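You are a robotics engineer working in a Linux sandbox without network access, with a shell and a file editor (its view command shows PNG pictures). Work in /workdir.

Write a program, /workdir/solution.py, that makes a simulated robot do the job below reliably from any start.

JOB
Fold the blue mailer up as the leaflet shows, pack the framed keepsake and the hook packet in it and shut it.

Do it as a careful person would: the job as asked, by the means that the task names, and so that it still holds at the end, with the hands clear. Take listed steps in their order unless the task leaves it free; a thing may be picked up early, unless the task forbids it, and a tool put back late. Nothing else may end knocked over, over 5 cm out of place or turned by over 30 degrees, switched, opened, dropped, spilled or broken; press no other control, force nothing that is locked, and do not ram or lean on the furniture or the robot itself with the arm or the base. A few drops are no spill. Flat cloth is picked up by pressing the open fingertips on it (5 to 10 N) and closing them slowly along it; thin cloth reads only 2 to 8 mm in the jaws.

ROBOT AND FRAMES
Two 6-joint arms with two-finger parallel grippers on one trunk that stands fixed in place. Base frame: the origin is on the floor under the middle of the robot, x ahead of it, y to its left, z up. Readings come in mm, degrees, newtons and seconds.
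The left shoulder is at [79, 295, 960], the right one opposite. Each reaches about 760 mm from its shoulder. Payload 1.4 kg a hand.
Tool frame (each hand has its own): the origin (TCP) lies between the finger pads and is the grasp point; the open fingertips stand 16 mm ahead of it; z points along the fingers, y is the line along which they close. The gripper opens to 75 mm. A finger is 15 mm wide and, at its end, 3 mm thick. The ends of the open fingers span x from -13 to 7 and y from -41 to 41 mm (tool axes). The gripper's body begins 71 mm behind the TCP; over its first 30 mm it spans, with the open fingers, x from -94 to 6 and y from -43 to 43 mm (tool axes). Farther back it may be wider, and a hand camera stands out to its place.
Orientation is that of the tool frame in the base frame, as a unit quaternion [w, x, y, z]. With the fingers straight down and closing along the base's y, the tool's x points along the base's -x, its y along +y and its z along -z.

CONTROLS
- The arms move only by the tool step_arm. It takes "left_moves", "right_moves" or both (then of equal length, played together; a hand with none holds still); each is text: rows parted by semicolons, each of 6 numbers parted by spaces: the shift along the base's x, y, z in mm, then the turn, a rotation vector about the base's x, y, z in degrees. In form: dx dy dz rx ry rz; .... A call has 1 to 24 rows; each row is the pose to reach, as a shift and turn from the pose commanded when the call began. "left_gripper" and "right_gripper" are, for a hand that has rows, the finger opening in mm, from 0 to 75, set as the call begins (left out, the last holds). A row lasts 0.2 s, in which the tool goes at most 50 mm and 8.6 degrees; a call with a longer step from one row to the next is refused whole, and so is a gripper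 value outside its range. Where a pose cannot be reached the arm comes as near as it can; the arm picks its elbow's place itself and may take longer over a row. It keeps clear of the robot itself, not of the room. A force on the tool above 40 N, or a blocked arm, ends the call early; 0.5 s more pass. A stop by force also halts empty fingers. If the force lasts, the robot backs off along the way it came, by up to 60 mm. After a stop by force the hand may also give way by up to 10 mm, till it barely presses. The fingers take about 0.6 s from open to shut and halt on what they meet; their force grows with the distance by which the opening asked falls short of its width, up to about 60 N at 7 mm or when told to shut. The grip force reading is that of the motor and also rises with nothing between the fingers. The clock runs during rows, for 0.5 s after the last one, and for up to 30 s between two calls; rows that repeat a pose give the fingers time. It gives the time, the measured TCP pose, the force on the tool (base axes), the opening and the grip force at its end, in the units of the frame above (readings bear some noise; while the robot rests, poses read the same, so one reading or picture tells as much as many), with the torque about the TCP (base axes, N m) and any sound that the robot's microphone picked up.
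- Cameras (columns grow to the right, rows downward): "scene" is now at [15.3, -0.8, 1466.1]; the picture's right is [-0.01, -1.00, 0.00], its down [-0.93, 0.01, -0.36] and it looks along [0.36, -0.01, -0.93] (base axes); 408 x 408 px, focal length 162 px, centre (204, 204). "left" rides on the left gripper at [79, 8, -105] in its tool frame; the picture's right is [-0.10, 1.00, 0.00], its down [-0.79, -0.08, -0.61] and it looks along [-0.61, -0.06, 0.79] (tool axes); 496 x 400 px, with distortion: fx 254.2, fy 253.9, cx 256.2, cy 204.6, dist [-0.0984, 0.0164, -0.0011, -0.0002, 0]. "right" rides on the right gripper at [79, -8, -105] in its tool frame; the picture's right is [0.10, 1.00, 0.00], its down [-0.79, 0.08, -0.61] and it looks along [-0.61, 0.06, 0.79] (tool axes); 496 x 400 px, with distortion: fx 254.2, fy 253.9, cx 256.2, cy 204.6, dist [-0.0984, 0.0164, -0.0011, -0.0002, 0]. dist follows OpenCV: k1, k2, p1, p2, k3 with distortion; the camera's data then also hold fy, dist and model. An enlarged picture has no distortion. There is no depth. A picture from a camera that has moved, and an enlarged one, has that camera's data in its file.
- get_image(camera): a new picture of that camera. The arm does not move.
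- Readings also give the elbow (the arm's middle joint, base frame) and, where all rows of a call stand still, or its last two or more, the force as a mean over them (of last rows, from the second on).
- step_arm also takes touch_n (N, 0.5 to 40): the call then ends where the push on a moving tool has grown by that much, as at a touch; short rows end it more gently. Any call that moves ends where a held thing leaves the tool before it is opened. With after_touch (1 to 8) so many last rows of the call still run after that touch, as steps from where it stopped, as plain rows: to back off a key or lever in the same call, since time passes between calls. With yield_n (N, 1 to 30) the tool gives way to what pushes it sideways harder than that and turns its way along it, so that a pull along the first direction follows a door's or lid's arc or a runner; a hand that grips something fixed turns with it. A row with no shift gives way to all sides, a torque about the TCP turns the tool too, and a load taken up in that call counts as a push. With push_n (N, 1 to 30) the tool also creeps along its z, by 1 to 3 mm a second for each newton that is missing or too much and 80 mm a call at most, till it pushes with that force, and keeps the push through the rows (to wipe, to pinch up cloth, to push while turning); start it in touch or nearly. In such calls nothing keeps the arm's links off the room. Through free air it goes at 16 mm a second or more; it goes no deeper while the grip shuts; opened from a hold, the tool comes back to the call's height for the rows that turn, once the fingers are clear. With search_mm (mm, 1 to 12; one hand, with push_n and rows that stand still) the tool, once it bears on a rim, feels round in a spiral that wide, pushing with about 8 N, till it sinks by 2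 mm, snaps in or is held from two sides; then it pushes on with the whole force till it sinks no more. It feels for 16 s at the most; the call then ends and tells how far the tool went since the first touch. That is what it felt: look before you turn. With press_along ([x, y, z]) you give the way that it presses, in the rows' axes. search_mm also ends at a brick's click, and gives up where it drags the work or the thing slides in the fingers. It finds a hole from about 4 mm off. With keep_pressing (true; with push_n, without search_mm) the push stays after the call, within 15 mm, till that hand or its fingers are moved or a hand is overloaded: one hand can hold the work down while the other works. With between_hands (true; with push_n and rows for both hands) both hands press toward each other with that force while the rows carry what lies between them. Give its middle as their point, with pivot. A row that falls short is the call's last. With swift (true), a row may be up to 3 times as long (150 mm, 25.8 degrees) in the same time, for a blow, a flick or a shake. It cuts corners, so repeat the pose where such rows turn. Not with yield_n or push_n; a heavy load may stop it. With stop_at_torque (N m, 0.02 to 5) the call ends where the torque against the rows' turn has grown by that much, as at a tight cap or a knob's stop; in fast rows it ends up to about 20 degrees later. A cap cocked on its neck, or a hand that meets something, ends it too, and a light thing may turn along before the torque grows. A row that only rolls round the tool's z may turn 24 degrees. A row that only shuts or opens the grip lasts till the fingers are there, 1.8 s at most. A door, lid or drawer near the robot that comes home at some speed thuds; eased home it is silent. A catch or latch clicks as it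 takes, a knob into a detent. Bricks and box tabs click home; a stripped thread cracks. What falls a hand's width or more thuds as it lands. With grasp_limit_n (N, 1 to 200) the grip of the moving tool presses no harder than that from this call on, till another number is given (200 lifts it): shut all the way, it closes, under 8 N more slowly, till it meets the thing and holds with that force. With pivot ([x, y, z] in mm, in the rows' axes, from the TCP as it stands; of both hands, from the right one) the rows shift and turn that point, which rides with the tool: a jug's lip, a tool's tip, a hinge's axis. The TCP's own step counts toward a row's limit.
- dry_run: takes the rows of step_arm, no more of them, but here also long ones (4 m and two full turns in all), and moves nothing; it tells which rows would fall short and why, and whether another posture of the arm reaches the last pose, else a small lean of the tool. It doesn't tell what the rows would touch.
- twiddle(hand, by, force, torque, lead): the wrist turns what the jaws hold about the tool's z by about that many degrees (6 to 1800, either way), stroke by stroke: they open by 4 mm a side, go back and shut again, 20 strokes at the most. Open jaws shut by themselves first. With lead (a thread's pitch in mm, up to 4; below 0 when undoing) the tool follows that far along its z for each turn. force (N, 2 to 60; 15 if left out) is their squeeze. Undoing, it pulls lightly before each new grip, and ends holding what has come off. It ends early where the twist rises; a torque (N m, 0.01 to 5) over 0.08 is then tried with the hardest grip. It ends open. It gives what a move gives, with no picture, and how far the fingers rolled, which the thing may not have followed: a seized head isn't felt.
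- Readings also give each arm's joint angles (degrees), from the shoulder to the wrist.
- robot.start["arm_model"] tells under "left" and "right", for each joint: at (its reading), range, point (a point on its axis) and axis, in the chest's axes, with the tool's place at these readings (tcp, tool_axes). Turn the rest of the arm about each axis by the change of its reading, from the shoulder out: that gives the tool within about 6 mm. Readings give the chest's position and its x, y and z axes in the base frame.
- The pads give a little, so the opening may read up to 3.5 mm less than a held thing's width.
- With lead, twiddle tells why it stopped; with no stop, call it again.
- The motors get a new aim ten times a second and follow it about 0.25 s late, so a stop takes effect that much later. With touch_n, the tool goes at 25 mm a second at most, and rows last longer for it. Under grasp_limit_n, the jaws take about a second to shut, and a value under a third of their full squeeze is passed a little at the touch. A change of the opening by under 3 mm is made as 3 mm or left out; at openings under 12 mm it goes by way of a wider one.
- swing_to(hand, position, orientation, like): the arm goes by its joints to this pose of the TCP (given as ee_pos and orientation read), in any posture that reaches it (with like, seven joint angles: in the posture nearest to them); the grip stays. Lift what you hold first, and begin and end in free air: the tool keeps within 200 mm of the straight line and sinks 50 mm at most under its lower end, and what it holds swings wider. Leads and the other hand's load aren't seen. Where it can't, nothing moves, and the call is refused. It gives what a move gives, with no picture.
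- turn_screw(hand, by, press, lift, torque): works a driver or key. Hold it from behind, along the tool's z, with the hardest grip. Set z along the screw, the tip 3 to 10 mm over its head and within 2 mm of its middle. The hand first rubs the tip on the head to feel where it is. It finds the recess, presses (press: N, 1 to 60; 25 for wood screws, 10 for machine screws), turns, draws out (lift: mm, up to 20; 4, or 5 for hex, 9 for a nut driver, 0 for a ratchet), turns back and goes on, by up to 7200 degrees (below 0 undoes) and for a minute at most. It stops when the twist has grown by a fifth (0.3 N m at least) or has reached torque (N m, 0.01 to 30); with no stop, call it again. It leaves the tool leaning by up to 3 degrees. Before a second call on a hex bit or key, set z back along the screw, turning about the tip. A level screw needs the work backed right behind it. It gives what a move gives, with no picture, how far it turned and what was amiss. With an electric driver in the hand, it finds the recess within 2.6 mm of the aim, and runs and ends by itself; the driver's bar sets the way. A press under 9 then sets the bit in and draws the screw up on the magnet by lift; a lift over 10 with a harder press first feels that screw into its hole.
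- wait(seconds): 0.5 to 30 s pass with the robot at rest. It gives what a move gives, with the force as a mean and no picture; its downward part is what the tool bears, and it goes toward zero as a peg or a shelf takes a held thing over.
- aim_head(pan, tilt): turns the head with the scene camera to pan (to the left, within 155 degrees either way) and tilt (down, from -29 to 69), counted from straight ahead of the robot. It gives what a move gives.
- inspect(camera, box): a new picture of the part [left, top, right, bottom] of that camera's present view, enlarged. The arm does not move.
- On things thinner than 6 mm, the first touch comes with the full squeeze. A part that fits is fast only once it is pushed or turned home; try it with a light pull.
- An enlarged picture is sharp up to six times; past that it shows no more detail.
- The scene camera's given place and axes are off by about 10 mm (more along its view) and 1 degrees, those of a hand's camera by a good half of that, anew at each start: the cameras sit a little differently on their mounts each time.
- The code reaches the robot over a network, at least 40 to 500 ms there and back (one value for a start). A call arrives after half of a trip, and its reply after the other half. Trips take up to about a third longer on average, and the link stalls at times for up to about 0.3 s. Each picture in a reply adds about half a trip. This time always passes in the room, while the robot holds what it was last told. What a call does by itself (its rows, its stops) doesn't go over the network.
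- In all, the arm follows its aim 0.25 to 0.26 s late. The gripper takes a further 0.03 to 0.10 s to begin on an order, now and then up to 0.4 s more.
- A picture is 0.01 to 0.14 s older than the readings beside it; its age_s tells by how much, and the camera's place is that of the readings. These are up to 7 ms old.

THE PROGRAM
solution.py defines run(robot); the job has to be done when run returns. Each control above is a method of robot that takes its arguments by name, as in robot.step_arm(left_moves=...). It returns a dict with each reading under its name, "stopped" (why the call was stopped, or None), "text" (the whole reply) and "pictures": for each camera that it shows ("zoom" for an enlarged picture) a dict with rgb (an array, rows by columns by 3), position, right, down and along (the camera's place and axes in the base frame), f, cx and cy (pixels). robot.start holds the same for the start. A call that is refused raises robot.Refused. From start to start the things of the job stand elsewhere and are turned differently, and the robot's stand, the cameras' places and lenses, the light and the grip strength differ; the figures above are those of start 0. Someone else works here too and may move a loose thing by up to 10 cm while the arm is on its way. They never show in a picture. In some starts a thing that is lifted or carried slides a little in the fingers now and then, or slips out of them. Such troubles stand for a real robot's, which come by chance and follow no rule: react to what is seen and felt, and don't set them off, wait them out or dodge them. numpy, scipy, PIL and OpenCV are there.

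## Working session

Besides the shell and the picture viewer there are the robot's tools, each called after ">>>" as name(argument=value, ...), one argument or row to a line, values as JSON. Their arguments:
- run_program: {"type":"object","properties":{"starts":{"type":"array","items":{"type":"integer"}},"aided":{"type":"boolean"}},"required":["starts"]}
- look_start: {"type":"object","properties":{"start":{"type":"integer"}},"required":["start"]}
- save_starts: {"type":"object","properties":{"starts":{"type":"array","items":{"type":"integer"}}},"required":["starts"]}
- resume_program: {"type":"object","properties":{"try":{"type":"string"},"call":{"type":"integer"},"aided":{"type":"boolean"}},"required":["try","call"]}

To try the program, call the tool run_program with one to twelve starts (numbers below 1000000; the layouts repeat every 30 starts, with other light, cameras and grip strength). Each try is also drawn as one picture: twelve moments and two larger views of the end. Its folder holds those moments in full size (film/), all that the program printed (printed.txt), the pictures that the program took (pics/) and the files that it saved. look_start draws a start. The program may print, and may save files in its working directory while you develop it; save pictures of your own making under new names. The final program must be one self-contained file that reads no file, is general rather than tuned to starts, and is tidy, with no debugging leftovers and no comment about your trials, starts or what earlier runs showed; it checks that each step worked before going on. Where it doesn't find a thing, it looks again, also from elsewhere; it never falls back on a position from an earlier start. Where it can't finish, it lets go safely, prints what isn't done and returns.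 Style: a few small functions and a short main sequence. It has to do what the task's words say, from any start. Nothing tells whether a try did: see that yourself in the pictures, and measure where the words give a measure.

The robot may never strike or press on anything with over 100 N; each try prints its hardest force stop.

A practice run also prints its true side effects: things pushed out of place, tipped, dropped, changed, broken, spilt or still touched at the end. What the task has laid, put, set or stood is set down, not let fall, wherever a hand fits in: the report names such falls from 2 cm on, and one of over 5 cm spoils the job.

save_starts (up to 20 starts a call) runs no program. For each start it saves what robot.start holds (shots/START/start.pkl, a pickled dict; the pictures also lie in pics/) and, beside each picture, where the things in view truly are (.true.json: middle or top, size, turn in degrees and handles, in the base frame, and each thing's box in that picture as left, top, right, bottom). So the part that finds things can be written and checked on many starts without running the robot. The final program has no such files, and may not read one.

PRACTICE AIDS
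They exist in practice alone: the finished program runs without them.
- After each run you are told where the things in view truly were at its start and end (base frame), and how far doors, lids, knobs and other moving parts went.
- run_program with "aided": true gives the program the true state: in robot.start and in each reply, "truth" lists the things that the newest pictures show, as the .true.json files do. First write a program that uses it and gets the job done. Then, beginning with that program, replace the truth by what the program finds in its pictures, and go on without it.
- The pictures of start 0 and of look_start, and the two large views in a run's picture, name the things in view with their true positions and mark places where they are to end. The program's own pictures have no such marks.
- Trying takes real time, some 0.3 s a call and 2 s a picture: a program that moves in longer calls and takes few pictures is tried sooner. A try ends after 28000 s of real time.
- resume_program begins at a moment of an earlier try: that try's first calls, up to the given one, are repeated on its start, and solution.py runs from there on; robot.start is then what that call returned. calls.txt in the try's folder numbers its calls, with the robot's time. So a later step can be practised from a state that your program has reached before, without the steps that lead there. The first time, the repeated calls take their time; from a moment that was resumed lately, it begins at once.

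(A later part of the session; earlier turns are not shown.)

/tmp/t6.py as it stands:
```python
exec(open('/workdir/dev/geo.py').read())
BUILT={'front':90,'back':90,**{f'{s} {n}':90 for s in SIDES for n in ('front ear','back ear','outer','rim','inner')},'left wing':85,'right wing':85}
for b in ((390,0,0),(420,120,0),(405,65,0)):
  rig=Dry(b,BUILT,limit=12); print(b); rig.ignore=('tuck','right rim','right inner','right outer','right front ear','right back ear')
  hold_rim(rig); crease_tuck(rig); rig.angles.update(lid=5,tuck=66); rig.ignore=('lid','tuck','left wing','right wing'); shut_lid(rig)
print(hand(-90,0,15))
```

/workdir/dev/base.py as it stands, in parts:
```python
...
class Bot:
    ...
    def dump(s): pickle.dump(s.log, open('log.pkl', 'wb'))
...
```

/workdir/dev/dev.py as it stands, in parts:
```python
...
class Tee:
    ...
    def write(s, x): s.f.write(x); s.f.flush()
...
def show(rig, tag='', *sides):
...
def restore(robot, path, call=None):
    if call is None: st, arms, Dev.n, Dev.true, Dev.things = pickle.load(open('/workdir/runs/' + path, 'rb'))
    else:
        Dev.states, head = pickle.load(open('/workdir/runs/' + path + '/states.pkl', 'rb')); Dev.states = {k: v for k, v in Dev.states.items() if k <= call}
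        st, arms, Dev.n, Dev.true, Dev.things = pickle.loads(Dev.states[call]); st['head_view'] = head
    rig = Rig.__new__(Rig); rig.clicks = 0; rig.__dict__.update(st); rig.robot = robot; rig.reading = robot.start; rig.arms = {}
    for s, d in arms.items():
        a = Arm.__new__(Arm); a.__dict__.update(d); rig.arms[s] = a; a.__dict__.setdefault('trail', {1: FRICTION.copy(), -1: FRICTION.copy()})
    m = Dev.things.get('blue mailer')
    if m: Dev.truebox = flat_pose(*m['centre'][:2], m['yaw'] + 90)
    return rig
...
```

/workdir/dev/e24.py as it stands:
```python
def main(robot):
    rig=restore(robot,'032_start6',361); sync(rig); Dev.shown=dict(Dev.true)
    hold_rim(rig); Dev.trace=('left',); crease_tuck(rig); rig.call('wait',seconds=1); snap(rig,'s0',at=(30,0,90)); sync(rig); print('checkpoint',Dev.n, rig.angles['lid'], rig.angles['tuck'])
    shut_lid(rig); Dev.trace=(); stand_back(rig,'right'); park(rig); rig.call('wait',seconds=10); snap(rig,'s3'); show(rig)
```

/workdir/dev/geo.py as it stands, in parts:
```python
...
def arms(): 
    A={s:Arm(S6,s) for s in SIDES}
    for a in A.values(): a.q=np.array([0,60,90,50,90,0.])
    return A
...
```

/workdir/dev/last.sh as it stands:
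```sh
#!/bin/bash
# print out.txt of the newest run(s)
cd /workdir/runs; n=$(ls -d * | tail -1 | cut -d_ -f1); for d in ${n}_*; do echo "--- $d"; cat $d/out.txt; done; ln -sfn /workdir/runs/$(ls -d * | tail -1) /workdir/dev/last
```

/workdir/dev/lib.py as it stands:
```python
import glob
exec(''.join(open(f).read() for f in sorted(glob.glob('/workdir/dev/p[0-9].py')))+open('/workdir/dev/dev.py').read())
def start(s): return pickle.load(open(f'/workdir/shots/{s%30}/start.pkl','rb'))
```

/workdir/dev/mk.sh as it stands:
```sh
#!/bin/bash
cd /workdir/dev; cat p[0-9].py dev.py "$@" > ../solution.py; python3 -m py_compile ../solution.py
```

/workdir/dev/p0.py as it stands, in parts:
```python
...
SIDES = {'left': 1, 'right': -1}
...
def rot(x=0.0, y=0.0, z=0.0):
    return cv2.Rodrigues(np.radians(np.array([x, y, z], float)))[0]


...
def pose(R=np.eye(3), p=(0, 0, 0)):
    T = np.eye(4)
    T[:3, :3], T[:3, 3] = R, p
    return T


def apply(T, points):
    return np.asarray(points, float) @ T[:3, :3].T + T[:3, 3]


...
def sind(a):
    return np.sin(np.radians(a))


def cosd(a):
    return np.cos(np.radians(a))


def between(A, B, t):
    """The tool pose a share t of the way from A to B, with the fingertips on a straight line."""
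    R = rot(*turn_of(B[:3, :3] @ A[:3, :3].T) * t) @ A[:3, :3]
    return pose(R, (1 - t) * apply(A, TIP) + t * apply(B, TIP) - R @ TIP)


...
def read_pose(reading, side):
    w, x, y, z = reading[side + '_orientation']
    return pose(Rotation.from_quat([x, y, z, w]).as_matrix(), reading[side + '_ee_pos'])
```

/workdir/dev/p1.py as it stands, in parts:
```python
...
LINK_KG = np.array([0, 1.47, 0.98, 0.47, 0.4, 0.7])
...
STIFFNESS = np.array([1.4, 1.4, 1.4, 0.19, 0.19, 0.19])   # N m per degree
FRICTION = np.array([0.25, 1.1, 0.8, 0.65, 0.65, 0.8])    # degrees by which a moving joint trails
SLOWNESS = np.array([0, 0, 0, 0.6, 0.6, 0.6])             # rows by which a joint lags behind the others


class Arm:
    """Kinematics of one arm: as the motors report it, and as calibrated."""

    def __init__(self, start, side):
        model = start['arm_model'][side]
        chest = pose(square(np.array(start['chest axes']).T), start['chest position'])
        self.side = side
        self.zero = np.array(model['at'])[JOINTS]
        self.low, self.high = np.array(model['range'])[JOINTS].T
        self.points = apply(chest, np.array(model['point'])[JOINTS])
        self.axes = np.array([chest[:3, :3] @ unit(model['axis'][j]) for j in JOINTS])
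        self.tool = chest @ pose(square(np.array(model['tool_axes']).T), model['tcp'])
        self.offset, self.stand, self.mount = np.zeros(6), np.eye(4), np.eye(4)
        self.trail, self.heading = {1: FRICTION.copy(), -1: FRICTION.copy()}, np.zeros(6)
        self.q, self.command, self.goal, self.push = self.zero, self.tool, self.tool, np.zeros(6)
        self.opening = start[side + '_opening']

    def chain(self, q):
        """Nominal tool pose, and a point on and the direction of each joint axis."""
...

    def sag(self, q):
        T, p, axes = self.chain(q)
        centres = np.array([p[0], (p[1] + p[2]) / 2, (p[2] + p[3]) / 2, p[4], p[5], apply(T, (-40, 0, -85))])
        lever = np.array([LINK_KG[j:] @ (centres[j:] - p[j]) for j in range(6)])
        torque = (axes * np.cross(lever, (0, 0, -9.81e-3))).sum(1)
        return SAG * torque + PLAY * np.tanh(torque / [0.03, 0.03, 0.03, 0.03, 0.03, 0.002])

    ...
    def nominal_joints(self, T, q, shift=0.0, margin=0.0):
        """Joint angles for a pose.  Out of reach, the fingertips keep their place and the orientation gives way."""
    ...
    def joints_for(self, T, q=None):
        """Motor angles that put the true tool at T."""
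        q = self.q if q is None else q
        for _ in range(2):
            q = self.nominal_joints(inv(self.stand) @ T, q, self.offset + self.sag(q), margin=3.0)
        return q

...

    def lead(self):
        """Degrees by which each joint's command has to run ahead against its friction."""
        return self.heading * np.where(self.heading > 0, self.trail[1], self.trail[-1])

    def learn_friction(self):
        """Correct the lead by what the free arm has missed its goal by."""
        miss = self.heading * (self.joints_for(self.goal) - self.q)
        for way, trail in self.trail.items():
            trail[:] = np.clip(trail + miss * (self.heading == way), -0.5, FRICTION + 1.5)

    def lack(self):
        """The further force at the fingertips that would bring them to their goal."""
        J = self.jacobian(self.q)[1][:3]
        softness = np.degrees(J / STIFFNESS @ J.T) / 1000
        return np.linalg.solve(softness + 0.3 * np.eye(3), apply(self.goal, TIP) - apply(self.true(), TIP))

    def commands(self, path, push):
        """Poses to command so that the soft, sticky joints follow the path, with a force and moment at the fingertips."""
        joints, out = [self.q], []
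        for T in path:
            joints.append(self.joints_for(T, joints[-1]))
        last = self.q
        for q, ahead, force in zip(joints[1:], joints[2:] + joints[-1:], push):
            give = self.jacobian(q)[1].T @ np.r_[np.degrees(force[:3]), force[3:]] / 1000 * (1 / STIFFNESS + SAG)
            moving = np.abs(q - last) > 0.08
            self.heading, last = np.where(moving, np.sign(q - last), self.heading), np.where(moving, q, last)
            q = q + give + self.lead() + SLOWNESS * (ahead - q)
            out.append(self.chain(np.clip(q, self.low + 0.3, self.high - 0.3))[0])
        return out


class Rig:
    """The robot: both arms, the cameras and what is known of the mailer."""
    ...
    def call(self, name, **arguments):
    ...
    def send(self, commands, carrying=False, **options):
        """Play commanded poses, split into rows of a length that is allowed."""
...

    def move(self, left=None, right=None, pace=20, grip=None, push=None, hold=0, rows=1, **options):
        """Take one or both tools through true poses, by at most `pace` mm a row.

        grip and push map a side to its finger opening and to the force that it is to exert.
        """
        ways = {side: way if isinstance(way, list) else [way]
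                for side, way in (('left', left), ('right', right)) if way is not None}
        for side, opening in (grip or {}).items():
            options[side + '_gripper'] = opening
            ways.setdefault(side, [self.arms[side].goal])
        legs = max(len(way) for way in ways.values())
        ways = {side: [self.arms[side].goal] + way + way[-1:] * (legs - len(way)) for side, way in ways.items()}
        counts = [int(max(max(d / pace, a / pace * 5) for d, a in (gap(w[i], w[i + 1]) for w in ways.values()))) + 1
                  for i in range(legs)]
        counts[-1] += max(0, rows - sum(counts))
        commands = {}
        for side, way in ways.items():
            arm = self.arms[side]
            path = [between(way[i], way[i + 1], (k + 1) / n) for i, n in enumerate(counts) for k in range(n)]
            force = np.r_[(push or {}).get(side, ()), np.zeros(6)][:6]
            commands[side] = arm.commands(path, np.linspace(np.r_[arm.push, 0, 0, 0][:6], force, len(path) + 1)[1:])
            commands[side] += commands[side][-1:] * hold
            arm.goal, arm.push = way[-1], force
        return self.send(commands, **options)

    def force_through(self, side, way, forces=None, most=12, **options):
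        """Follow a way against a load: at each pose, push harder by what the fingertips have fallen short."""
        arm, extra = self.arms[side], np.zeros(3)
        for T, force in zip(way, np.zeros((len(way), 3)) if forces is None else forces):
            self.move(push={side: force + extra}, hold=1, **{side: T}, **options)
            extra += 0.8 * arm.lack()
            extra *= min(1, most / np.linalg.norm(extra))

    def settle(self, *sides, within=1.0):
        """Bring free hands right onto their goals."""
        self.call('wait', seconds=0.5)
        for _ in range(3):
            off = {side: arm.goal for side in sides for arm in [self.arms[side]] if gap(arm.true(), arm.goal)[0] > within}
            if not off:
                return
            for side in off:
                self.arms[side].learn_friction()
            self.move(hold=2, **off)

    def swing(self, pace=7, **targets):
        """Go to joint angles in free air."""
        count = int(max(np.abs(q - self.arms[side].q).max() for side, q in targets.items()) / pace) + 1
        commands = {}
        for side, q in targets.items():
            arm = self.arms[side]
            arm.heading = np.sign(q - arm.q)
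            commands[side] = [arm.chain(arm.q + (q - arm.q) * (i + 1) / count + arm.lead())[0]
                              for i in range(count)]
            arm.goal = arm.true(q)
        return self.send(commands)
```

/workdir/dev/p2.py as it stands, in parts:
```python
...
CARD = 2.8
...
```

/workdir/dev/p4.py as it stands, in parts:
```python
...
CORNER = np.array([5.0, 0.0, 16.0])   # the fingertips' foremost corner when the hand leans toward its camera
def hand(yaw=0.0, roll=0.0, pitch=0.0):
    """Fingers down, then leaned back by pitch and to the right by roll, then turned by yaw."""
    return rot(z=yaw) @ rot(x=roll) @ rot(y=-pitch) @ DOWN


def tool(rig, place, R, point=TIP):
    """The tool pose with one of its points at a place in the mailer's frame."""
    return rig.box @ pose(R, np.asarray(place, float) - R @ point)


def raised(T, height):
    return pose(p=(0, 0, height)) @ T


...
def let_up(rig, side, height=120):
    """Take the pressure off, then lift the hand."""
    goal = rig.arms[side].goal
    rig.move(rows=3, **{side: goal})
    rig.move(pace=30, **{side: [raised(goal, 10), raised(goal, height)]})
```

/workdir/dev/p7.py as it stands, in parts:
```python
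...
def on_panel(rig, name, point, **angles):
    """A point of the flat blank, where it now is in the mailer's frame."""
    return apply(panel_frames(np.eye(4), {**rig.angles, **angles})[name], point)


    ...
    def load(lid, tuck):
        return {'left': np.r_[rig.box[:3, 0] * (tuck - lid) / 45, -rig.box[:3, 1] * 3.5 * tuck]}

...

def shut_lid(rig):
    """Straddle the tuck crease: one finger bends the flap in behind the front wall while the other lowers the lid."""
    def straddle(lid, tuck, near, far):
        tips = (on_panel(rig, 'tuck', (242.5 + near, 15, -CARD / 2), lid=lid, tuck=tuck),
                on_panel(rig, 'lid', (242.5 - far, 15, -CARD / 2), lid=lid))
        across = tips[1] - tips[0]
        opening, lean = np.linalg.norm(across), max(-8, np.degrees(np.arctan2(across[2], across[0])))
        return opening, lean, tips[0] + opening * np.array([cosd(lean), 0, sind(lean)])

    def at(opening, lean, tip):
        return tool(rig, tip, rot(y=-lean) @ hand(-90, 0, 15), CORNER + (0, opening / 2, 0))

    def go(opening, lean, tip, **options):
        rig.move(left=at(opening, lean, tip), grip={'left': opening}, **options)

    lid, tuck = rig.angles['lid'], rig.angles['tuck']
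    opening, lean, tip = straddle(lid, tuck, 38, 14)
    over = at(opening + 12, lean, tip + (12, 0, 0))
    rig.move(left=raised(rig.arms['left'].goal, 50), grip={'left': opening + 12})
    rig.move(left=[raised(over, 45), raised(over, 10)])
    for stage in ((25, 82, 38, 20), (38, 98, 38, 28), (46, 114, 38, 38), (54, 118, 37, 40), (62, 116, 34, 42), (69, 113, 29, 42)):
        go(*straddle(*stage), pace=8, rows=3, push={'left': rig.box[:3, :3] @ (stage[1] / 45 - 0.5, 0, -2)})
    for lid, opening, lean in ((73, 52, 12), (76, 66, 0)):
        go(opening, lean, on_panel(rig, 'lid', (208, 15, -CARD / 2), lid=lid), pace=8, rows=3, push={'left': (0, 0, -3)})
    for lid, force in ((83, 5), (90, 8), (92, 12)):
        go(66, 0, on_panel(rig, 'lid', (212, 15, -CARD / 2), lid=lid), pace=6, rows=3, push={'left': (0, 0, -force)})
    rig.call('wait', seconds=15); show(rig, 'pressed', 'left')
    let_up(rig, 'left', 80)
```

```bash
cd /workdir/dev; cat > e25.py <<'E'
def main(robot):
    rig=Rig(robot); rng=np.random.default_rng(1); data=[]
    for arm in rig.arms.values(): arm.command=arm.goal=read_pose(rig.reading,arm.side)
    def ramp(qs,shares,tag):
        q0={s:rig.arms[s].nominal_joints(rig.arms[s].command,rig.arms[s].q) for s in qs}
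        rig.send({s:[rig.arms[s].chain(q0[s]+(qs[s]-q0[s])*t)[0] for t in shares] for s in qs})
        for s in qs: data.append((tag,s,q0[s],qs[s],rig.arms[s].q.copy()))
    base=np.array([5,30,100,30,90,0.])
    ramp({s:base for s in SIDES},np.linspace(0,1,15)[1:],'go')
    for k in range(14):
        q=base+rng.uniform(-1,1,6)*[12,12,18,20,20,30]; d=rng.choice([-1,1],6)*rng.uniform(5,10,6)
        for tag,shares in (('fast',[.33,.66,1,1,1]),('ease',[.3,.55,.72,.85,.93,.98,1,1])):
            ramp({s:q-d for s in SIDES},np.linspace(0,1,7)[1:],'go'); ramp({s:q for s in SIDES},shares,tag)
    ramp({s:base-5 for s in SIDES},np.linspace(0,1,7)[1:],'go')
    for k in list(range(14))+list(range(12,-3,-1)): ramp({s:base+0.4*k for s in SIDES},[.5,1,1],'creep')
    pickle.dump(data,open('data.pkl','wb'))
E
./mk.sh e25.py
```

```text
(no output)
```

>>> run_program(
  starts=[6,10],
)

```text
start 6: the program ran to its end; ended at 149 s after 87 calls; force stops 0; side effects: none; picture: runs/035_start6/film.png
truly, at the start (base frame, mm): blue mailer middle [372.0, 51.0, 741.0], turned -91.0 degrees; framed keepsake middle [372.0, -333.0, 754.0], turned 138.0 degrees; blue mailer inside top [376.0, 51.0, 743.0], turned -91.0 degrees; hook packet middle [447.0, -260.0, 754.0], turned 129.0 degrees; goods board middle [404.0, -302.0, 743.0], turned 134.0 degrees; blue mailer right inner wall middle [369.0, -150.0, 741.0], turned to 0.0 degrees (shut 90.0, open 0.0); blue mailer front wall middle [280.0, 52.0, 741.0], turned to 0.0 degrees (shut 90.0, open 0.0); blue mailer right wall top middle [370.0, -117.0, 741.0], turned to 0.0 degrees (shut 90.0, open 0.0); blue mailer left front ear middle [283.0, 179.0, 741.0], turned to -0.0 degrees (shut 90.0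, open 0.0); blue mailer right outer wall middle [370.0, -83.0, 741.0], turned to 0.0 degrees (shut 90.0, open 0.0); blue mailer right front ear middle [280.0, -75.0, 741.0], turned to -0.0 degrees (shut 90.0, open 0.0); blue mailer left outer wall middle [373.0, 185.0, 741.0], turned to 0.0 degrees (shut 90.0, open 0.0); blue mailer right back ear middle [461.0, -78.0, 741.0], turned to 0.0 degrees (shut 90.0, open 0.0); blue mailer left wall top middle [374.0, 219.0, 741.0], turned to 0.0 degrees (shut 90.0, open 0.0); blue mailer back wall middle [464.0, 50.0, 741.0], turned to -0.0 degrees (shut 90.0, open 0.0); blue mailer left inner wall middle [374.0, 252.0, 741.0], turned to 0.0 degrees (shut 90.0, open 0.0)
truly, at the end (base frame, mm): blue mailer middle [361.0, 62.0, 742.0], turned -86.0 degrees; framed keepsake middle [414.0, -351.0, 754.0], turned 156.0 degrees; blue mailer inside top [365.0, 63.0, 743.0], turned -86.0 degrees; hook packet middle [443.0, -260.0, 754.0], turned 130.0 degrees; blue mailer left back ear middle [443.0, 196.0, 742.0], turned to 0.0 degrees (shut 90.0, open 0.0); goods board middle [400.0, -303.0, 743.0], turned 134.0 degrees; blue mailer left lid wing middle [536.0, 190.0, 742.0], turned to 0.0 degrees (shut 90.0, open 0.0); blue mailer left inner wall middle [347.0, 263.0, 742.0], turned to -0.1 degrees (shut 90.0, open 0.0); blue mailer left wall top middle [350.0, 230.0, 742.0], turned to 0.1 degrees (shut 90.0, open 0.0); blue mailer left outer wall middle [352.0, 196.0, 742.0], turned to -0.0 degrees (shut 90.0, open 0.0); blue mailer right inner wall middle [376.0, -138.0, 742.0], turned to 0.0 degrees (shut 90.0, open 0.0); blue mailer right wall top middle [373.0, -105.0, 742.0], turned to 0.0 degrees (shut 90.0, open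 0.0); blue mailer back wall middle [453.0, 69.0, 742.0], turned to -0.0 degrees (shut 90.0, open 0.0); blue mailer lid middle [543.0, 75.0, 742.0], turned to -0.0 degrees (shut 90.0, open 0.0); blue mailer right back ear middle [461.0, -58.0, 742.0], turned to 0.0 degrees (shut 90.0, open 0.0); blue mailer right outer wall middle [371.0, -71.0, 742.0], turned to 0.0 degrees (shut 90.0, open 0.0)
truly, parts that move: blue mailer right inner wall turns from 90 (shut) to 0 (open) degrees: 0 at the start, 0 to 0 on the way, 0 at the end; blue mailer front wall turns from 90 (shut) to 0 (open) degrees: 0 at the start, 0 to 0 on the way, 0 at the end; blue mailer right wall top turns from 90 (shut) to 0 (open) degrees: 0 at the start, 0 to 0 on the way, 0 at the end; blue mailer left front ear turns from 90 (shut) to 0 (open) degrees: -0 at the start, -0 to -0 on the way, 0 at the end; blue mailer right outer wall turns from 90 (shut) to 0 (open) degrees: 0 at the start, 0 to 0 on the way, 0 at the end; blue mailer right front ear turns from 90 (shut) to 0 (open) degrees: -0 at the start, -0 to -0 on the way, 0 at the end; blue mailer left outer wall turns from 90 (shut) to 0 (open) degrees: 0 at the start, 0 to 0 on the way, -0 at the end; blue mailer right back ear turns from 90 (shut) to 0 (open) degrees: 0 at the start, 0 to 0 on the way, 0 at the end

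start 10: the program ran to its end; ended at 159 s after 87 calls; force stops 0; side effects: none; picture: runs/035_start10/film.png
truly, at the start (base frame, mm): blue mailer middle [389.0, 60.0, 741.0], turned -93.0 degrees; framed keepsake middle [585.0, -194.0, 754.0], turned -82.0 degrees; blue mailer inside top [393.0, 60.0, 743.0], turned -93.0 degrees; hook packet middle [480.0, -201.0, 754.0], turned -91.0 degrees; blue mailer right inner wall middle [377.0, -141.0, 741.0], turned to 0.0 degrees (shut 90.0, open 0.0); blue mailer right wall top middle [379.0, -107.0, 741.0], turned to 0.0 degrees (shut 90.0, open 0.0); blue mailer front wall middle [298.0, 66.0, 741.0], turned to 0.0 degrees (shut 90.0, open 0.0); blue mailer right outer wall middle [381.0, -74.0, 741.0], turned to 0.0 degrees (shut 90.0, open 0.0); blue mailer right front ear middle [291.0, -62.0, 741.0], turned to -0.0 degrees (shut 90.0, open 0.0); blue mailer right back ear middle [472.0, -72.0, 741.0], turned to 0.0 degrees (shut 90.0, open 0.0); blue mailer left front ear middle [306.0, 193.0, 741.0], turned to -0.0 degrees (shut 90.0, open 0.0); goods board middle [540.0, -197.0, 743.0], turned -86.0 degrees; blue mailer left outer wall middle [397.0, 194.0, 741.0], turned to 0.0 degrees (shut 90.0, open 0.0); blue mailer back wall middle [481.0, 55.0, 741.0], turned to -0.0 degrees (shut 90.0, open 0.0); blue mailer left wall top middle [399.0, 228.0, 741.0], turned to 0.0 degrees (shut 90.0, open 0.0); blue mailer right lid wing middle [566.0, -65.0, 741.0], turned to 0.0 degrees (shut 90.0, open 0.0)
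truly, at the end (base frame, mm): blue mailer middle [347.0, 107.0, 742.0], turned -86.0 degrees; framed keepsake middle [585.0, -194.0, 754.0], turned -82.0 degrees; blue mailer inside top [351.0, 107.0, 743.0], turned -86.0 degrees; hook packet middle [480.0, -201.0, 754.0], turned -91.0 degrees; blue mailer left back ear middle [429.0, 240.0, 742.0], turned to 0.0 degrees (shut 90.0, open 0.0); blue mailer left lid wing middle [522.0, 234.0, 742.0], turned to 0.0 degrees (shut 90.0, open 0.0); goods board middle [540.0, -197.0, 743.0], turned -86.0 degrees; blue mailer left outer wall middle [338.0, 241.0, 742.0], turned to -0.0 degrees (shut 90.0, open 0.0); blue mailer left wall top middle [335.0, 275.0, 742.0], turned to 0.0 degrees (shut 90.0, open 0.0); blue mailer left inner wall middle [333.0, 308.0, 742.0], turned to 0.0 degrees (shut 90.0, open 0.0); blue mailer lid middle [529.0, 120.0, 741.0], turned to 0.0 degrees (shut 90.0, open 0.0); blue mailer back wall middle [439.0, 114.0, 742.0], turned to -0.0 degrees (shut 90.0, open 0.0); blue mailer tuck flap middle [616.0, 126.0, 742.0], turned to 0.0 degrees (shut 90.0, open 0.0); blue mailer right inner wall middle [361.0, -94.0, 742.0], turned to 0.0 degrees (shut 90.0, open 0.0); blue mailer left front ear middle [248.0, 228.0, 742.0], turned to 0.0 degrees (shut 90.0, open 0.0); blue mailer right wall top middle [359.0, -60.0, 742.0], turned to 0.0 degrees (shut 90.0, open 0.0)
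truly, parts that move: blue mailer right inner wall turns from 90 (shut) to 0 (open) degrees: 0 at the start, 0 to 0 on the way, 0 at the end; blue mailer right wall top turns from 90 (shut) to 0 (open) degrees: 0 at the start, 0 to 0 on the way, 0 at the end; blue mailer front wall turns from 90 (shut) to 0 (open) degrees: 0 at the start, 0 to 0.1 on the way, 0.1 at the end; blue mailer right outer wall turns from 90 (shut) to 0 (open) degrees: 0 at the start, 0 to 0 on the way, -0 at the end; blue mailer right front ear turns from 90 (shut) to 0 (open) degrees: -0 at the start, -0 to -0 on the way, 0 at the end; blue mailer right back ear turns from 90 (shut) to 0 (open) degrees: 0 at the start, 0 to 0 on the way, 0 at the end; blue mailer left front ear turns from 90 (shut) to 0 (open) degrees: -0 at the start, -0 to -0 on the way, 0 at the end; blue mailer left outer wall turns from 90 (shut) to 0 (open) degrees: 0 at the start, 0 to 0 on the way, -0 at the end
```

```bash
cd /workdir/dev; ./last.sh; cat > /tmp/j4.py <<'E'
exec(open('/workdir/dev/lib.py').read())
import glob
np.set_printoptions(precision=2)
def torque(A,q):
    T,p,axes=A.chain(q)
    centres=np.array([p[0],(p[1]+p[2])/2,(p[2]+p[3])/2,p[4],p[5],apply(T,(-40,0,-85))])
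    lever=np.array([LINK_KG[j:]@(centres[j:]-p[j]) for j in range(6)])
    return (axes*np.cross(lever,(0,0,-9.81e-3))).sum(1)
for d in sorted(glob.glob('/workdir/runs/035_*')):
    data=pickle.load(open(d+'/data.pkl','rb'))
    for side in SIDES:
        A=Arm(start(6),side); print(d[-8:],side); R={}
        for tag in ('fast','ease'):
            D=[x for x in data if x[0]==tag and x[1]==side]
            h=np.array([np.sign(x[3]-x[2]) for x in D]); r=np.array([x[3]-x[4] for x in D]); tq=np.array([torque(A,x[4]) for x in D]); R[tag]=r
            f=[];b=[];sd=[]
            for j in range(6):
                X=np.c_[h[:,j]*(1 if j!=1 else (0.2+0.11*tq[:,1])),np.ones(len(h))]; c=np.linalg.lstsq(X,r[:,j],rcond=None)[0]; f.append(c[0]); b.append(c[1]); sd.append((r[:,j]-X@c).std())
            print('  ',tag,'f',np.array(f),'b',np.array(b),'sd',np.array(sd))
        print('   fast-ease sd',(h*(R['fast']-R['ease'])).std(0))
        D=[x for x in data if x[0]=='creep' and x[1]==side]
        if side=='left':
          for j in (1,2,3): print('   creep J',j+1,' '.join('%.1f'%(x[3]-x[4])[j] for x in D))
E
python3 /tmp/j4.py
```

```text
--- 035_start10
real 112 s
--- 035_start6
real 106 s
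_start10 left
   fast f [0.05 0.69 0.49 1.22 0.74 0.73] b [ 0.12 -0.21  0.16 -0.65  0.01  0.12] sd [0.21 0.65 0.39 1.98 0.2  0.32]
   ease f [0.31 0.87 0.79 0.89 0.74 0.82] b [ 0.09 -0.11 -0.06 -0.34 -0.03  0.04] sd [0.11 0.66 0.27 1.24 0.28 0.21]
   fast-ease sd [0.2  0.28 0.52 0.87 0.19 0.21]
   creep J 2 0.7 1.1 1.1 1.2 0.8 1.2 0.8 1.0 1.4 1.0 1.4 1.2 1.2 1.4 0.9 0.5 -0.0 -0.4 -0.7 -1.1 -1.4 -1.3 -1.6 -1.4 -1.5 -1.5 -1.6 -1.4 -1.5
   creep J 3 0.3 0.6 0.6 0.7 0.9 0.6 0.6 0.3 0.3 0.5 -0.0 0.2 0.2 0.1 -0.3 -0.6 -0.6 -0.5 -0.9 -0.7 -1.0 -1.0 -0.8 -0.9 -1.1 -1.0 -0.7 -1.0 -0.7
   creep J 4 0.9 1.0 0.5 0.6 0.2 0.7 0.3 0.6 0.9 0.7 0.9 0.7 1.0 0.9 0.5 0.0 -0.5 -0.7 -0.6 -0.8 -0.5 -0.3 -0.7 -0.7 -0.5 -0.7 -0.9 -0.8 -0.9
_start10 right
   fast f [0.14 0.86 0.93 1.52 0.65 0.71] b [-0.1   0.17 -0.47 -0.72 -0.   -0.2 ] sd [0.21 0.52 0.65 2.86 0.29 0.39]
   ease f [0.43 0.98 0.87 1.5  0.64 0.72] b [ 0.05 -0.19 -0.31 -0.63  0.1  -0.15] sd [0.15 0.55 0.46 2.76 0.24 0.42]
   fast-ease sd [0.25 0.52 0.56 0.45 0.21 0.12]
5_start6 left
   fast f [0.22 0.89 0.81 1.02 0.8  0.57] b [ 0.01  0.   -0.11 -0.47  0.02 -0.01] sd [0.12 0.62 0.27 1.5  0.16 0.1 ]
   ease f [0.43 0.91 0.69 0.91 0.74 0.61] b [ 0.01 -0.17 -0.03 -0.27  0.06 -0.02] sd [0.07 0.7  0.21 0.87 0.16 0.16]
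   fast-ease sd [0.13 0.42 0.36 0.77 0.15 0.21]
   creep J 2 1.1 1.2 1.0 1.2 1.3 1.4 1.3 1.4 1.3 1.1 1.0 1.2 1.4 1.1 0.7 0.2 -0.1 -0.5 -0.9 -1.2 -1.5 -1.7 -1.7 -1.1 -1.5 -1.5 -1.6 -1.9 -1.5
   creep J 3 0.4 0.6 0.9 0.3 0.3 0.3 0.6 0.4 0.5 0.6 0.7 0.6 0.2 0.6 0.3 -0.0 -0.5 -0.2 -0.6 -0.7 -0.7 -0.4 -0.5 -0.9 -0.7 -0.8 -0.7 -0.5 -0.9
   creep J 4 0.5 0.7 0.4 0.7 0.9 0.9 0.5 0.7 0.7 0.7 0.5 0.6 0.9 0.6 0.2 -0.4 -0.6 -0.9 -0.7 -0.5 -0.8 -1.1 -1.2 -0.4 -0.7 -0.8 -0.6 -1.1 -0.6
5_start6 right
   fast f [0.27 0.87 1.02 1.33 0.77 0.88] b [-0.06  0.2  -0.38 -0.63 -0.01 -0.29] sd [0.22 0.71 0.3  2.98 0.15 0.66]
   ease f [0.39 0.89 0.92 1.54 0.7  0.84] b [-0.07  0.01 -0.3  -0.51  0.03 -0.3 ] sd [0.16 0.74 0.26 3.1  0.23 0.65]
   fast-ease sd [0.18 0.23 0.36 0.36 0.2  0.14]
```

```bash
cd /workdir/dev; python3 - <<'E'
s=open('/tmp/j4.py').read()
s=s.replace("D=[x for x in data if x[0]==tag and x[1]==side]","D=[x for x in data if x[0]==tag and x[1]==side and min(A.chain(x[2])[0][2,3],A.chain(x[3])[0][2,3])>790]")
s=s.replace("print('   fast-ease sd',(h*(R['fast']-R['ease'])).std(0))","print('   n',len(D))").replace("if side=='left':","if 0:")
open('/tmp/j4.py','w').write(s)
E
python3 /tmp/j4.py
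```

```text
_start10 left
   fast f [0.04 0.8  0.44 0.7  0.7  0.67] b [ 0.11 -0.36  0.32 -0.26  0.07  0.17] sd [0.22 0.24 0.28 0.24 0.17 0.19]
   ease f [0.33 0.98 0.78 0.62 0.59 0.74] b [ 0.13 -0.25 -0.08 -0.01  0.11  0.12] sd [0.09 0.22 0.27 0.21 0.12 0.08]
   n 10
_start10 right
   fast f [0.13 0.94 0.86 0.83 0.77 0.64] b [-0.1   0.04 -0.28  0.04 -0.17 -0.13] sd [0.21 0.3  0.57 0.4  0.12 0.2 ]
   ease f [0.43 1.03 0.72 0.79 0.74 0.62] b [ 0.05 -0.26 -0.15  0.04 -0.06 -0.05] sd [0.14 0.21 0.29 0.18 0.16 0.13]
   n 10
5_start6 left
   fast f [0.2  0.98 0.92 0.67 0.85 0.61] b [-0.01 -0.09 -0.08 -0.1  -0.06 -0.05] sd [0.13 0.3  0.24 0.24 0.16 0.09]
   ease f [0.4  1.03 0.71 0.72 0.76 0.65] b [-0.01 -0.32  0.04 -0.1  -0.02 -0.06] sd [0.06 0.14 0.2  0.17 0.12 0.08]
   n 10
5_start6 right
   fast f [0.21 0.98 1.01 0.62 0.82 0.64] b [-0.02  0.04 -0.33  0.13 -0.05 -0.05] sd [0.14 0.26 0.3  0.22 0.13 0.09]
   ease f [0.36 1.02 0.93 0.71 0.75 0.61] b [-0.05 -0.18 -0.23  0.12 -0.11 -0.06] sd [0.11 0.11 0.23 0.29 0.12 0.08]
   n 10
```

```bash
cd /workdir/dev; python3 - <<'E'
s=open('p1.py').read()
def rep(a,b):
    global s
    assert s.count(a)==1,(s.count(a),a); s=s.replace(a,b)
rep("""FRICTION = np.array([0.25, 1.1, 0.8, 0.65, 0.65, 0.8])    # degrees by which a moving joint trails
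""","""FRICTION = np.array([0.36, 0.2, 0.78, 0.7, 0.72, 0.65])   # degrees by which a moving joint trails
DRAG = np.array([0, 0.11, 0, 0, 0, 0])                    # and more of them per N m of weight
DROOP = np.array([0, -0.2, -0.1, 0, 0, 0])
""")
rep("""        self.trail, self.heading = {1: FRICTION.copy(), -1: FRICTION.copy()}, np.zeros(6)
""","""        self.heading, self.surplus = np.zeros(6), np.zeros(6)
""")
rep("""    def sag(self, q):
        T, p""","""    def weight(self, q):
        \"\"\"The torque of the arm's own weight on each joint.\"\"\"
        T, p""")
rep("""        torque = (axes * np.cross(lever, (0, 0, -9.81e-3))).sum(1)
""","""        return (axes * np.cross(lever, (0, 0, -9.81e-3))).sum(1)

    def sag(self, q):
        torque = self.weight(q)
""")
a=s.index("    def lead(self):"); b=s.index("    def lack(self):")
s=s[:a]+'''    def lead(self, q):
        """Degrees by which each joint's command has to run ahead against its friction."""
        return self.heading * (FRICTION + DRAG * np.abs(self.weight(q))) + DROOP + self.surplus

    def make_up(self):
        """Add to the lead, for a short way, what the free arm has fallen short of its goal."""
        miss = self.joints_for(self.goal) - self.q
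        self.surplus = np.clip(self.surplus + 0.8 * miss * (miss * self.heading > 0), -1.2, 1.2)

'''+s[b:]
rep("""            self.heading, last = np.where(moving, np.sign(q - last), self.heading), np.where(moving, q, last)
            q = q + give + self.lead() + SLOWNESS * (ahead - q)
""","""            self.surplus *= np.where(moving, (np.sign(q - last) == self.heading) * np.exp(-np.abs(q - last) / 6), 1)
            self.heading, last = np.where(moving, np.sign(q - last), self.heading), np.where(moving, q, last)
            q = q + give + self.lead(q) + SLOWNESS * (ahead - q)
""")
rep("self.arms[side].learn_friction()","self.arms[side].make_up()")
rep("""            arm.heading = np.sign(q - arm.q)
            commands[side] = [arm.chain(arm.q + (q - arm.q) * (i + 1) / count + arm.lead())[0]
                              for i in range(count)]
""","""            arm.heading, arm.surplus = np.sign(q - arm.q), np.zeros(6)
            commands[side] = [arm.chain(arm.q + (q - arm.q) * (i + 1) / count + arm.lead(q))[0] for i in range(count)]
""")
rep("""        counts[-1] += max(0, rows - sum(counts))
        commands = {}
""","""        counts[-1] += max(0, rows - sum(counts))
        shares = [np.arange(1, n + 1) / n for n in counts]
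        if ease:
            shares[-1] = np.r_[shares[-1][:-2], [1 - rest / counts[-1] for rest in EASING if rest < counts[-1]]]
        commands = {}
""")
rep("for i, n in enumerate(counts) for k in range(n)]","for i in range(legs) for t in shares[i]]")
rep("between(way[i], way[i + 1], (k + 1) / n)","between(way[i], way[i + 1], t)")
rep("hold=0, rows=1, **options):","hold=0, rows=1, ease=True, **options):")
rep("""

class Arm:""","""EASING = (1.25, 0.7, 0.35, 0.12, 0)                       # rows' worth of way that is left as a move slows down


class Arm:""")
s=s.replace("behind the others\nEASING","behind the others\nEASING")
a=s.index("    def force_through("); b=s.index("    def settle(")
s=s[:a]+'''    def force_through(self, side, stages, most=6, **options):
        """Follow stages of (pose, opening, expected force), pushing harder by what the fingertips fall short."""
        arm, extra = self.arms[side], np.zeros(3)
        for T, opening, force in stages:
            self.move(push={side: force + extra}, grip={side: opening}, **{side: T}, **options)
            extra += 0.8 * arm.lack()
            extra *= min(1, most / np.linalg.norm(extra))

'''+s[b:]
open('p1.py','w').write(s)
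s=open('dev.py').read()
rep("a.__dict__.setdefault('trail', {1: FRICTION.copy(), -1: FRICTION.copy()})","a.__dict__.setdefault('surplus', np.zeros(6))")
open('dev.py','w').write(s)
s=open('p7.py').read()
s=s[:s.index('def shut_lid(')]+'''def shut_lid(rig):
    """Straddle the tuck crease: one finger bends the flap in behind the front wall while the other lowers the lid."""
    def at(tip, opening, lean):
        return tool(rig, tip, rot(y=-lean) @ hand(-90, 0, 15), CORNER + (0, opening / 2, 0))

    def inward(angle):
        return rig.box[:3, :3] @ (-cosd(angle), 0, -sind(angle))

    def straddle(lid, tuck, near, far):
        tip = on_panel(rig, 'tuck', (242.5 + near, 15, -CARD / 2), lid=lid, tuck=tuck)
        across = on_panel(rig, 'lid', (242.5 - far, 15, -CARD / 2), lid=lid) - tip
        opening, lean = np.linalg.norm(across), max(-8, np.degrees(np.arctan2(across[2], across[0])))
        on_tuck = 3.5 * (tuck - rest) / near
        on_lid = (3.7 * lid + 30 - on_tuck * (near + 120 * cosd(tuck))) / (120 - far)
        return (at(tip + opening * np.array([cosd(lean), 0, sind(lean)]), opening, lean), opening,
                on_tuck * inward(lid + tuck) + on_lid * inward(lid))

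    def press(lid, opening, lean, force):
        return at(on_panel(rig, 'lid', (206, 15, -CARD / 2), lid=lid), opening, lean), opening, force * inward(lid)

    rest = rig.angles['tuck']
    over = straddle(rig.angles['lid'], rest, 38, 14)[0]
    rig.move(left=[pose(p=rig.box[:3, :3] @ (-60, 60, 45)) @ over, raised(over, 30), raised(over, 8)], grip={'left': 50})
    stages = ((12, 76, 38, 16), (25, 88, 38, 24), (36, 98, 38, 32), (46, 107, 38, 36), (54, 112, 37, 38), (62, 113, 34, 40),
              (69, 112, 29, 40))
    rig.force_through('left', [straddle(*stage) for stage in stages] + [press(74, 52, 14, 4), press(77, 66, 0, 4)], pace=8)
    rig.force_through('left', [press(84, 66, 0, 5), press(90, 66, 0, 7), press(91, 66, 0, 11)], most=3, pace=6)
    rig.call('wait', seconds=15); show(rig, 'pressed', 'left')
    let_up(rig, 'left', 80)
'''
open('p7.py','w').write(s)
E
sed -n 1,14p p1.py; python3 /tmp/t6.py | grep -v crease_tuck| head -12; ./mk.sh e24.py
```

```text
# ---------------------------------------------------------------- arms

JOINTS = [0, 1, 3, 4, 5, 6]
LINK_KG = np.array([0, 1.47, 0.98, 0.47, 0.4, 0.7])
SAG = np.array([0, 0.075, 0.05, 0.2, 0.15, 0])            # degrees per N m of weight
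PLAY = np.array([0, 0, 0, 0.12, 0.08, 0.2])               # degrees, taken up by the weight
STIFFNESS = np.array([1.4, 1.4, 1.4, 0.19, 0.19, 0.19])   # N m per degree
FRICTION = np.array([0.36, 0.2, 0.78, 0.7, 0.72, 0.65])   # degrees by which a moving joint trails
DRAG = np.array([0, 0.11, 0, 0, 0, 0])                    # and more of them per N m of weight
DROOP = np.array([0, -0.2, -0.1, 0, 0, 0])
SLOWNESS = np.array([0, 0, 0, 0.6, 0.6, 0.6])             # rows by which a joint lags behind the others
EASING = (1.25, 0.7, 0.35, 0.12, 0)                       # rows' worth of way that is left as a move slows down

(390, 0, 0)
  hold_rim:2  r.tip-rw 12 
  shut_lid:16 miss 0mm 7deg  [ 36  49  38  85  73 -52]
  force_through:20  l.body-T 6 
  force_through:21  l.body-T 3 
  force_through:24  l.tip-F 10 
  force_through:25  l.body-T 8 
  force_through:26  l.body-T 9 
  force_through:27  l.body-T 10 
  force_through:28  l.body-T 11 
  let_up:29  l.body-T 11 
  let_up:30  l.body-T 11 
```

>>> resume_program(
  try="032_start6",
  call=361,
  aided=true,
)

```text
start 6: the program ran to its end; ended at 888 s after 61 calls; force stops 1, the hardest at 137 N; side effects: none; picture: runs/036_start6/film.png
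truly, at the start (base frame, mm): blue mailer middle [372.0, 51.0, 741.0], turned -91.0 degrees; framed keepsake middle [372.0, -333.0, 754.0], turned 138.0 degrees; blue mailer inside top [376.0, 51.0, 743.0], turned -91.0 degrees; hook packet middle [447.0, -260.0, 754.0], turned 129.0 degrees; goods board middle [404.0, -302.0, 743.0], turned 134.0 degrees; blue mailer right inner wall middle [369.0, -150.0, 741.0], turned to 0.0 degrees (shut 90.0, open 0.0); blue mailer front wall middle [280.0, 52.0, 741.0], turned to 0.0 degrees (shut 90.0, open 0.0); blue mailer right wall top middle [370.0, -117.0, 741.0], turned to 0.0 degrees (shut 90.0, open 0.0); blue mailer left front ear middle [283.0, 179.0, 741.0], turned to -0.0 degrees (shut 90.0, open 0.0); blue mailer right outer wall middle [370.0, -83.0, 741.0], turned to 0.0 degrees (shut 90.0, open 0.0); blue mailer right front ear middle [280.0, -75.0, 741.0], turned to -0.0 degrees (shut 90.0, open 0.0); blue mailer left outer wall middle [373.0, 185.0, 741.0], turned to 0.0 degrees (shut 90.0, open 0.0); blue mailer right back ear middle [461.0, -78.0, 741.0], turned to 0.0 degrees (shut 90.0, open 0.0); blue mailer left wall top middle [374.0, 219.0, 741.0], turned to 0.0 degrees (shut 90.0, open 0.0); blue mailer back wall middle [464.0, 50.0, 741.0], turned to -0.0 degrees (shut 90.0, open 0.0); blue mailer left inner wall middle [374.0, 252.0, 741.0], turned to 0.0 degrees (shut 90.0, open 0.0)
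truly, at the end (base frame, mm): blue mailer middle [403.0, 65.0, 741.0], turned -101.0 degrees; goods board middle [404.0, -302.0, 743.0], turned 134.0 degrees; blue mailer left lid wing middle [418.0, 157.0, 817.0], turned to 88.1 degrees (shut 90.0, open 0.0); blue mailer left wall top middle [423.0, 164.0, 803.0], turned to 81.4 degrees (shut 90.0, open 0.0); blue mailer left outer wall middle [423.0, 167.0, 772.0], turned to 89.6 degrees (shut 90.0, open 0.0); blue mailer tuck flap middle [338.0, 78.0, 860.0], turned to 49.5 degrees (shut 90.0, open 0.0)
truly, parts that move: blue mailer right inner wall turns from 90 (shut) to 0 (open) degrees: 0 at the start, 0 to 98.7 on the way, 98.7 at the end; blue mailer front wall turns from 90 (shut) to 0 (open) degrees: 0 at the start, 0 to 91.3 on the way, 91.1 at the end; blue mailer right wall top turns from 90 (shut) to 0 (open) degrees: 0 at the start, 0 to 80.6 on the way, 80.6 at the end; blue mailer left front ear turns from 90 (shut) to 0 (open) degrees: -0 at the start, -0 to -0 on the way, -0 at the end; blue mailer right outer wall turns from 90 (shut) to 0 (open) degrees: 0 at the start, 0 to 90.4 on the way, 89.6 at the end; blue mailer right front ear turns from 90 (shut) to 0 (open) degrees: -0 at the start, -0 to -0 on the way, -0 at the end; blue mailer left outer wall turns from 90 (shut) to 0 (open) degrees: 0 at the start, 0 to 89.6 on the way, 89.6 at the end; blue mailer right back ear turns from 90 (shut) to 0 (open) degrees: 0 at the start, 0 to 0 on the way, 0 at the end
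```

```bash
cd /workdir/dev; ./last.sh
```

```text
--- 036_start6
#369 . |  | l [-151.7  423.3  169. ] e[ 0.4 -0.3 -0.2] F[5 3 1] o60
#371 . |  | l [ 63.5   1.8 202.3] e[-0.7 -0.3 -0.1] F[-2  2  1] o60
#373 . |  | l [ 62.6   2.1 202.8] e[-1.5  0.   0.4] F[-2  1 -3] o60
#374 . |  | l [ 63.1   1.5 201.4] e[-1.1 -0.6 -0.9] F[-5  2  0] o2
#375 . | L=2 T=31 | l [ 46.4   2.6 198. ] e[-4.   0.5 -0.8] F[ 5 -1  1] o2 p[1 0 0]
#376 . | L=-2 T=67 | l [ 53.5   3.  189.4] e[-0.7  0.9 -1. ] F[-1  2  4] o2 p[2 0 0]
#377 . | B=87 L=-8 T=95 | l [ 70.9   3.5 182.4] e[0.  1.4 2.1] F[-5  1  3] o2 p[3 0 0]
#378 . | d(6 2 -3) tilt 3 z 6 B=86 L=-10 T=105 | l [ 85.4  -5.  182.8] e[-1.5 -7.1 11.3] F[-8 -3  3] o2 p[3 0 0]
#379 held | d(9 3 -3) tilt 3 z 6  | l [ 85.3  -5.9 183.2] e[-1.6 -8.  11.7] F[-6 -2  2] o2 p[3 0 0] | r [ -17.6 -105.2   56.1] e[-5.6 -4.7 -7.9] F[-2 -2 24] o0 p[  0   0 -22]
#380 . | d(4 5 -1) tilt 1 z 2 B=91 L=8 T=69 | l [ 25.7   3.4 185.4] e[ 0.1  1.3 -0.1] F[4 1 0] o2
#381 . | d(4 5 0) L=1 T=62 | l [ 26.    2.9 186. ] e[0.5 0.8 0.6] F[ 0  1 -5] o45
#382 . | d(4 5 0)  | l [-18.3  56.4 197.6] e[0.1 0.7 2.7] F[ 3 -2 -4] o45
checkpoint 384 1.3 61.9
#386 . |  | l [ 43.8  10.6 207.1] e[-2.3  1.4  0.7] F[-1  1  2] o50
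#387 . | L=8 T=82 | l [ 20.6  10.7 179.9] e[1.7 1.5 0.1] F[10 -3  4] o47 p[ 0  0 -1]
#388 . | L=18 T=90 | l [  3.3  10.1 162.1] e[6.8 0.9 7.7] F[ 6 -1  6] o47 p[ 1  0 -2]
#389 . | L=33 T=98 lw=86 | l [-14.7  10.8 137.7] e[0.7 1.6 3.1] F[ 6 -2  6] o47 p[ 1 -1 -5]
   STOP 390 stopped in row 5 (left hand): the held thing left the tool; the commanded pose is now the measured one
#394 . | L=52 lw=88 rw=88 | l [-30.6  11.6 109.6] e[-7.8  2.4 -7.8] F[ 4 -2  4] o47 p[ 1 -1 -7]
   STOP 395 stopped in row 2 (left hand): the held thing left the tool; the commanded pose is now the measured one
#399 . | L=60 T=100 | l [-34.8  12.1  97.5] e[-7.8  2.9 -7.1] F[ 3 -2  2] o44 p[ 2 -1 -5]
   STOP 400 stopped in row 2 (left hand): the held thing left the tool; the commanded pose is now the measured one
   STOP 403 stopped in row 4 (right hand): the force on the tool passed its limit at 137 N (the readings are from after the stop); the commanded pose is now the measured one
#407 . | d(20 -2 0) L=65 T=84 | l [-26.3   8.9  95.3] e[ 4.4 -0.3  2.2] F[ 2 -1  2] o43 p[ 3 -1 -4]
#408 . | d(23 -3 0) L=68 T=80 | l [-25.6   8.   88.4] e[ 8.4 -1.2  4.1] F[0 1 5] o43 p[ 4 -1 -4]
#409 . | d(-5 -4 -8) L=81 T=62 | l [-61.9  11.2  71.7] e[-16.6   2.   -9. ] F[-3  2  3] o52 p[-3 -1 -3]
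#410 . | d(-6 -4 -8)  | l [-66.5  12.1  80.2] e[-12.7   2.9  -2.6] F[-5  3  1] o66 p[-2  0 -2]
#411 . | d(-6 -4 -8) L=86 T=52 | l [-67.   11.7  69.8] e[-11.5   2.5  -3. ] F[-1  0  8] o66 p[-1  0 -5]
#412 . | d(-6 -4 -8) F=91 T=49 | l [-65.4  13.1  67.8] e[-9.4  3.8  3.8] F[-3 -1 13] o65 p[ 1  0 -7]
#413 . | d(-6 -4 -8) T=43 | l [-65.3  13.5  66.3] e[-9.3  4.3  3.7] F[-5  0 21] o65 p[  2  -1 -13]
#414 pressed | d(-6 -4 -8) T=37 | l [-65.3  13.5  65.8] e[-9.3  4.3  3.2] F[-7  0 20] o65 p[  2  -1 -13]
#415 . | d(-6 -4 -8)  | l [-65.3  13.   67.4] e[-9.3  3.8  4.8] F[-2 -1 10] o65
#416 . | d(-6 -4 -8) L=56 T=50 | l [-55.6  10.9 141.8] e[ 0.3  1.7 -0.7] F[ 1 -2 -3] o66
#422  | d(-6 -4 -8) F=91? B=91? L=56? T=50 lfe=90? lbe=90? lo=90 lr=81 li=98 lw=88 rfe=90? rbe=90? ro=90? rr=81? ri=99? rw=88?
real 226 s
```

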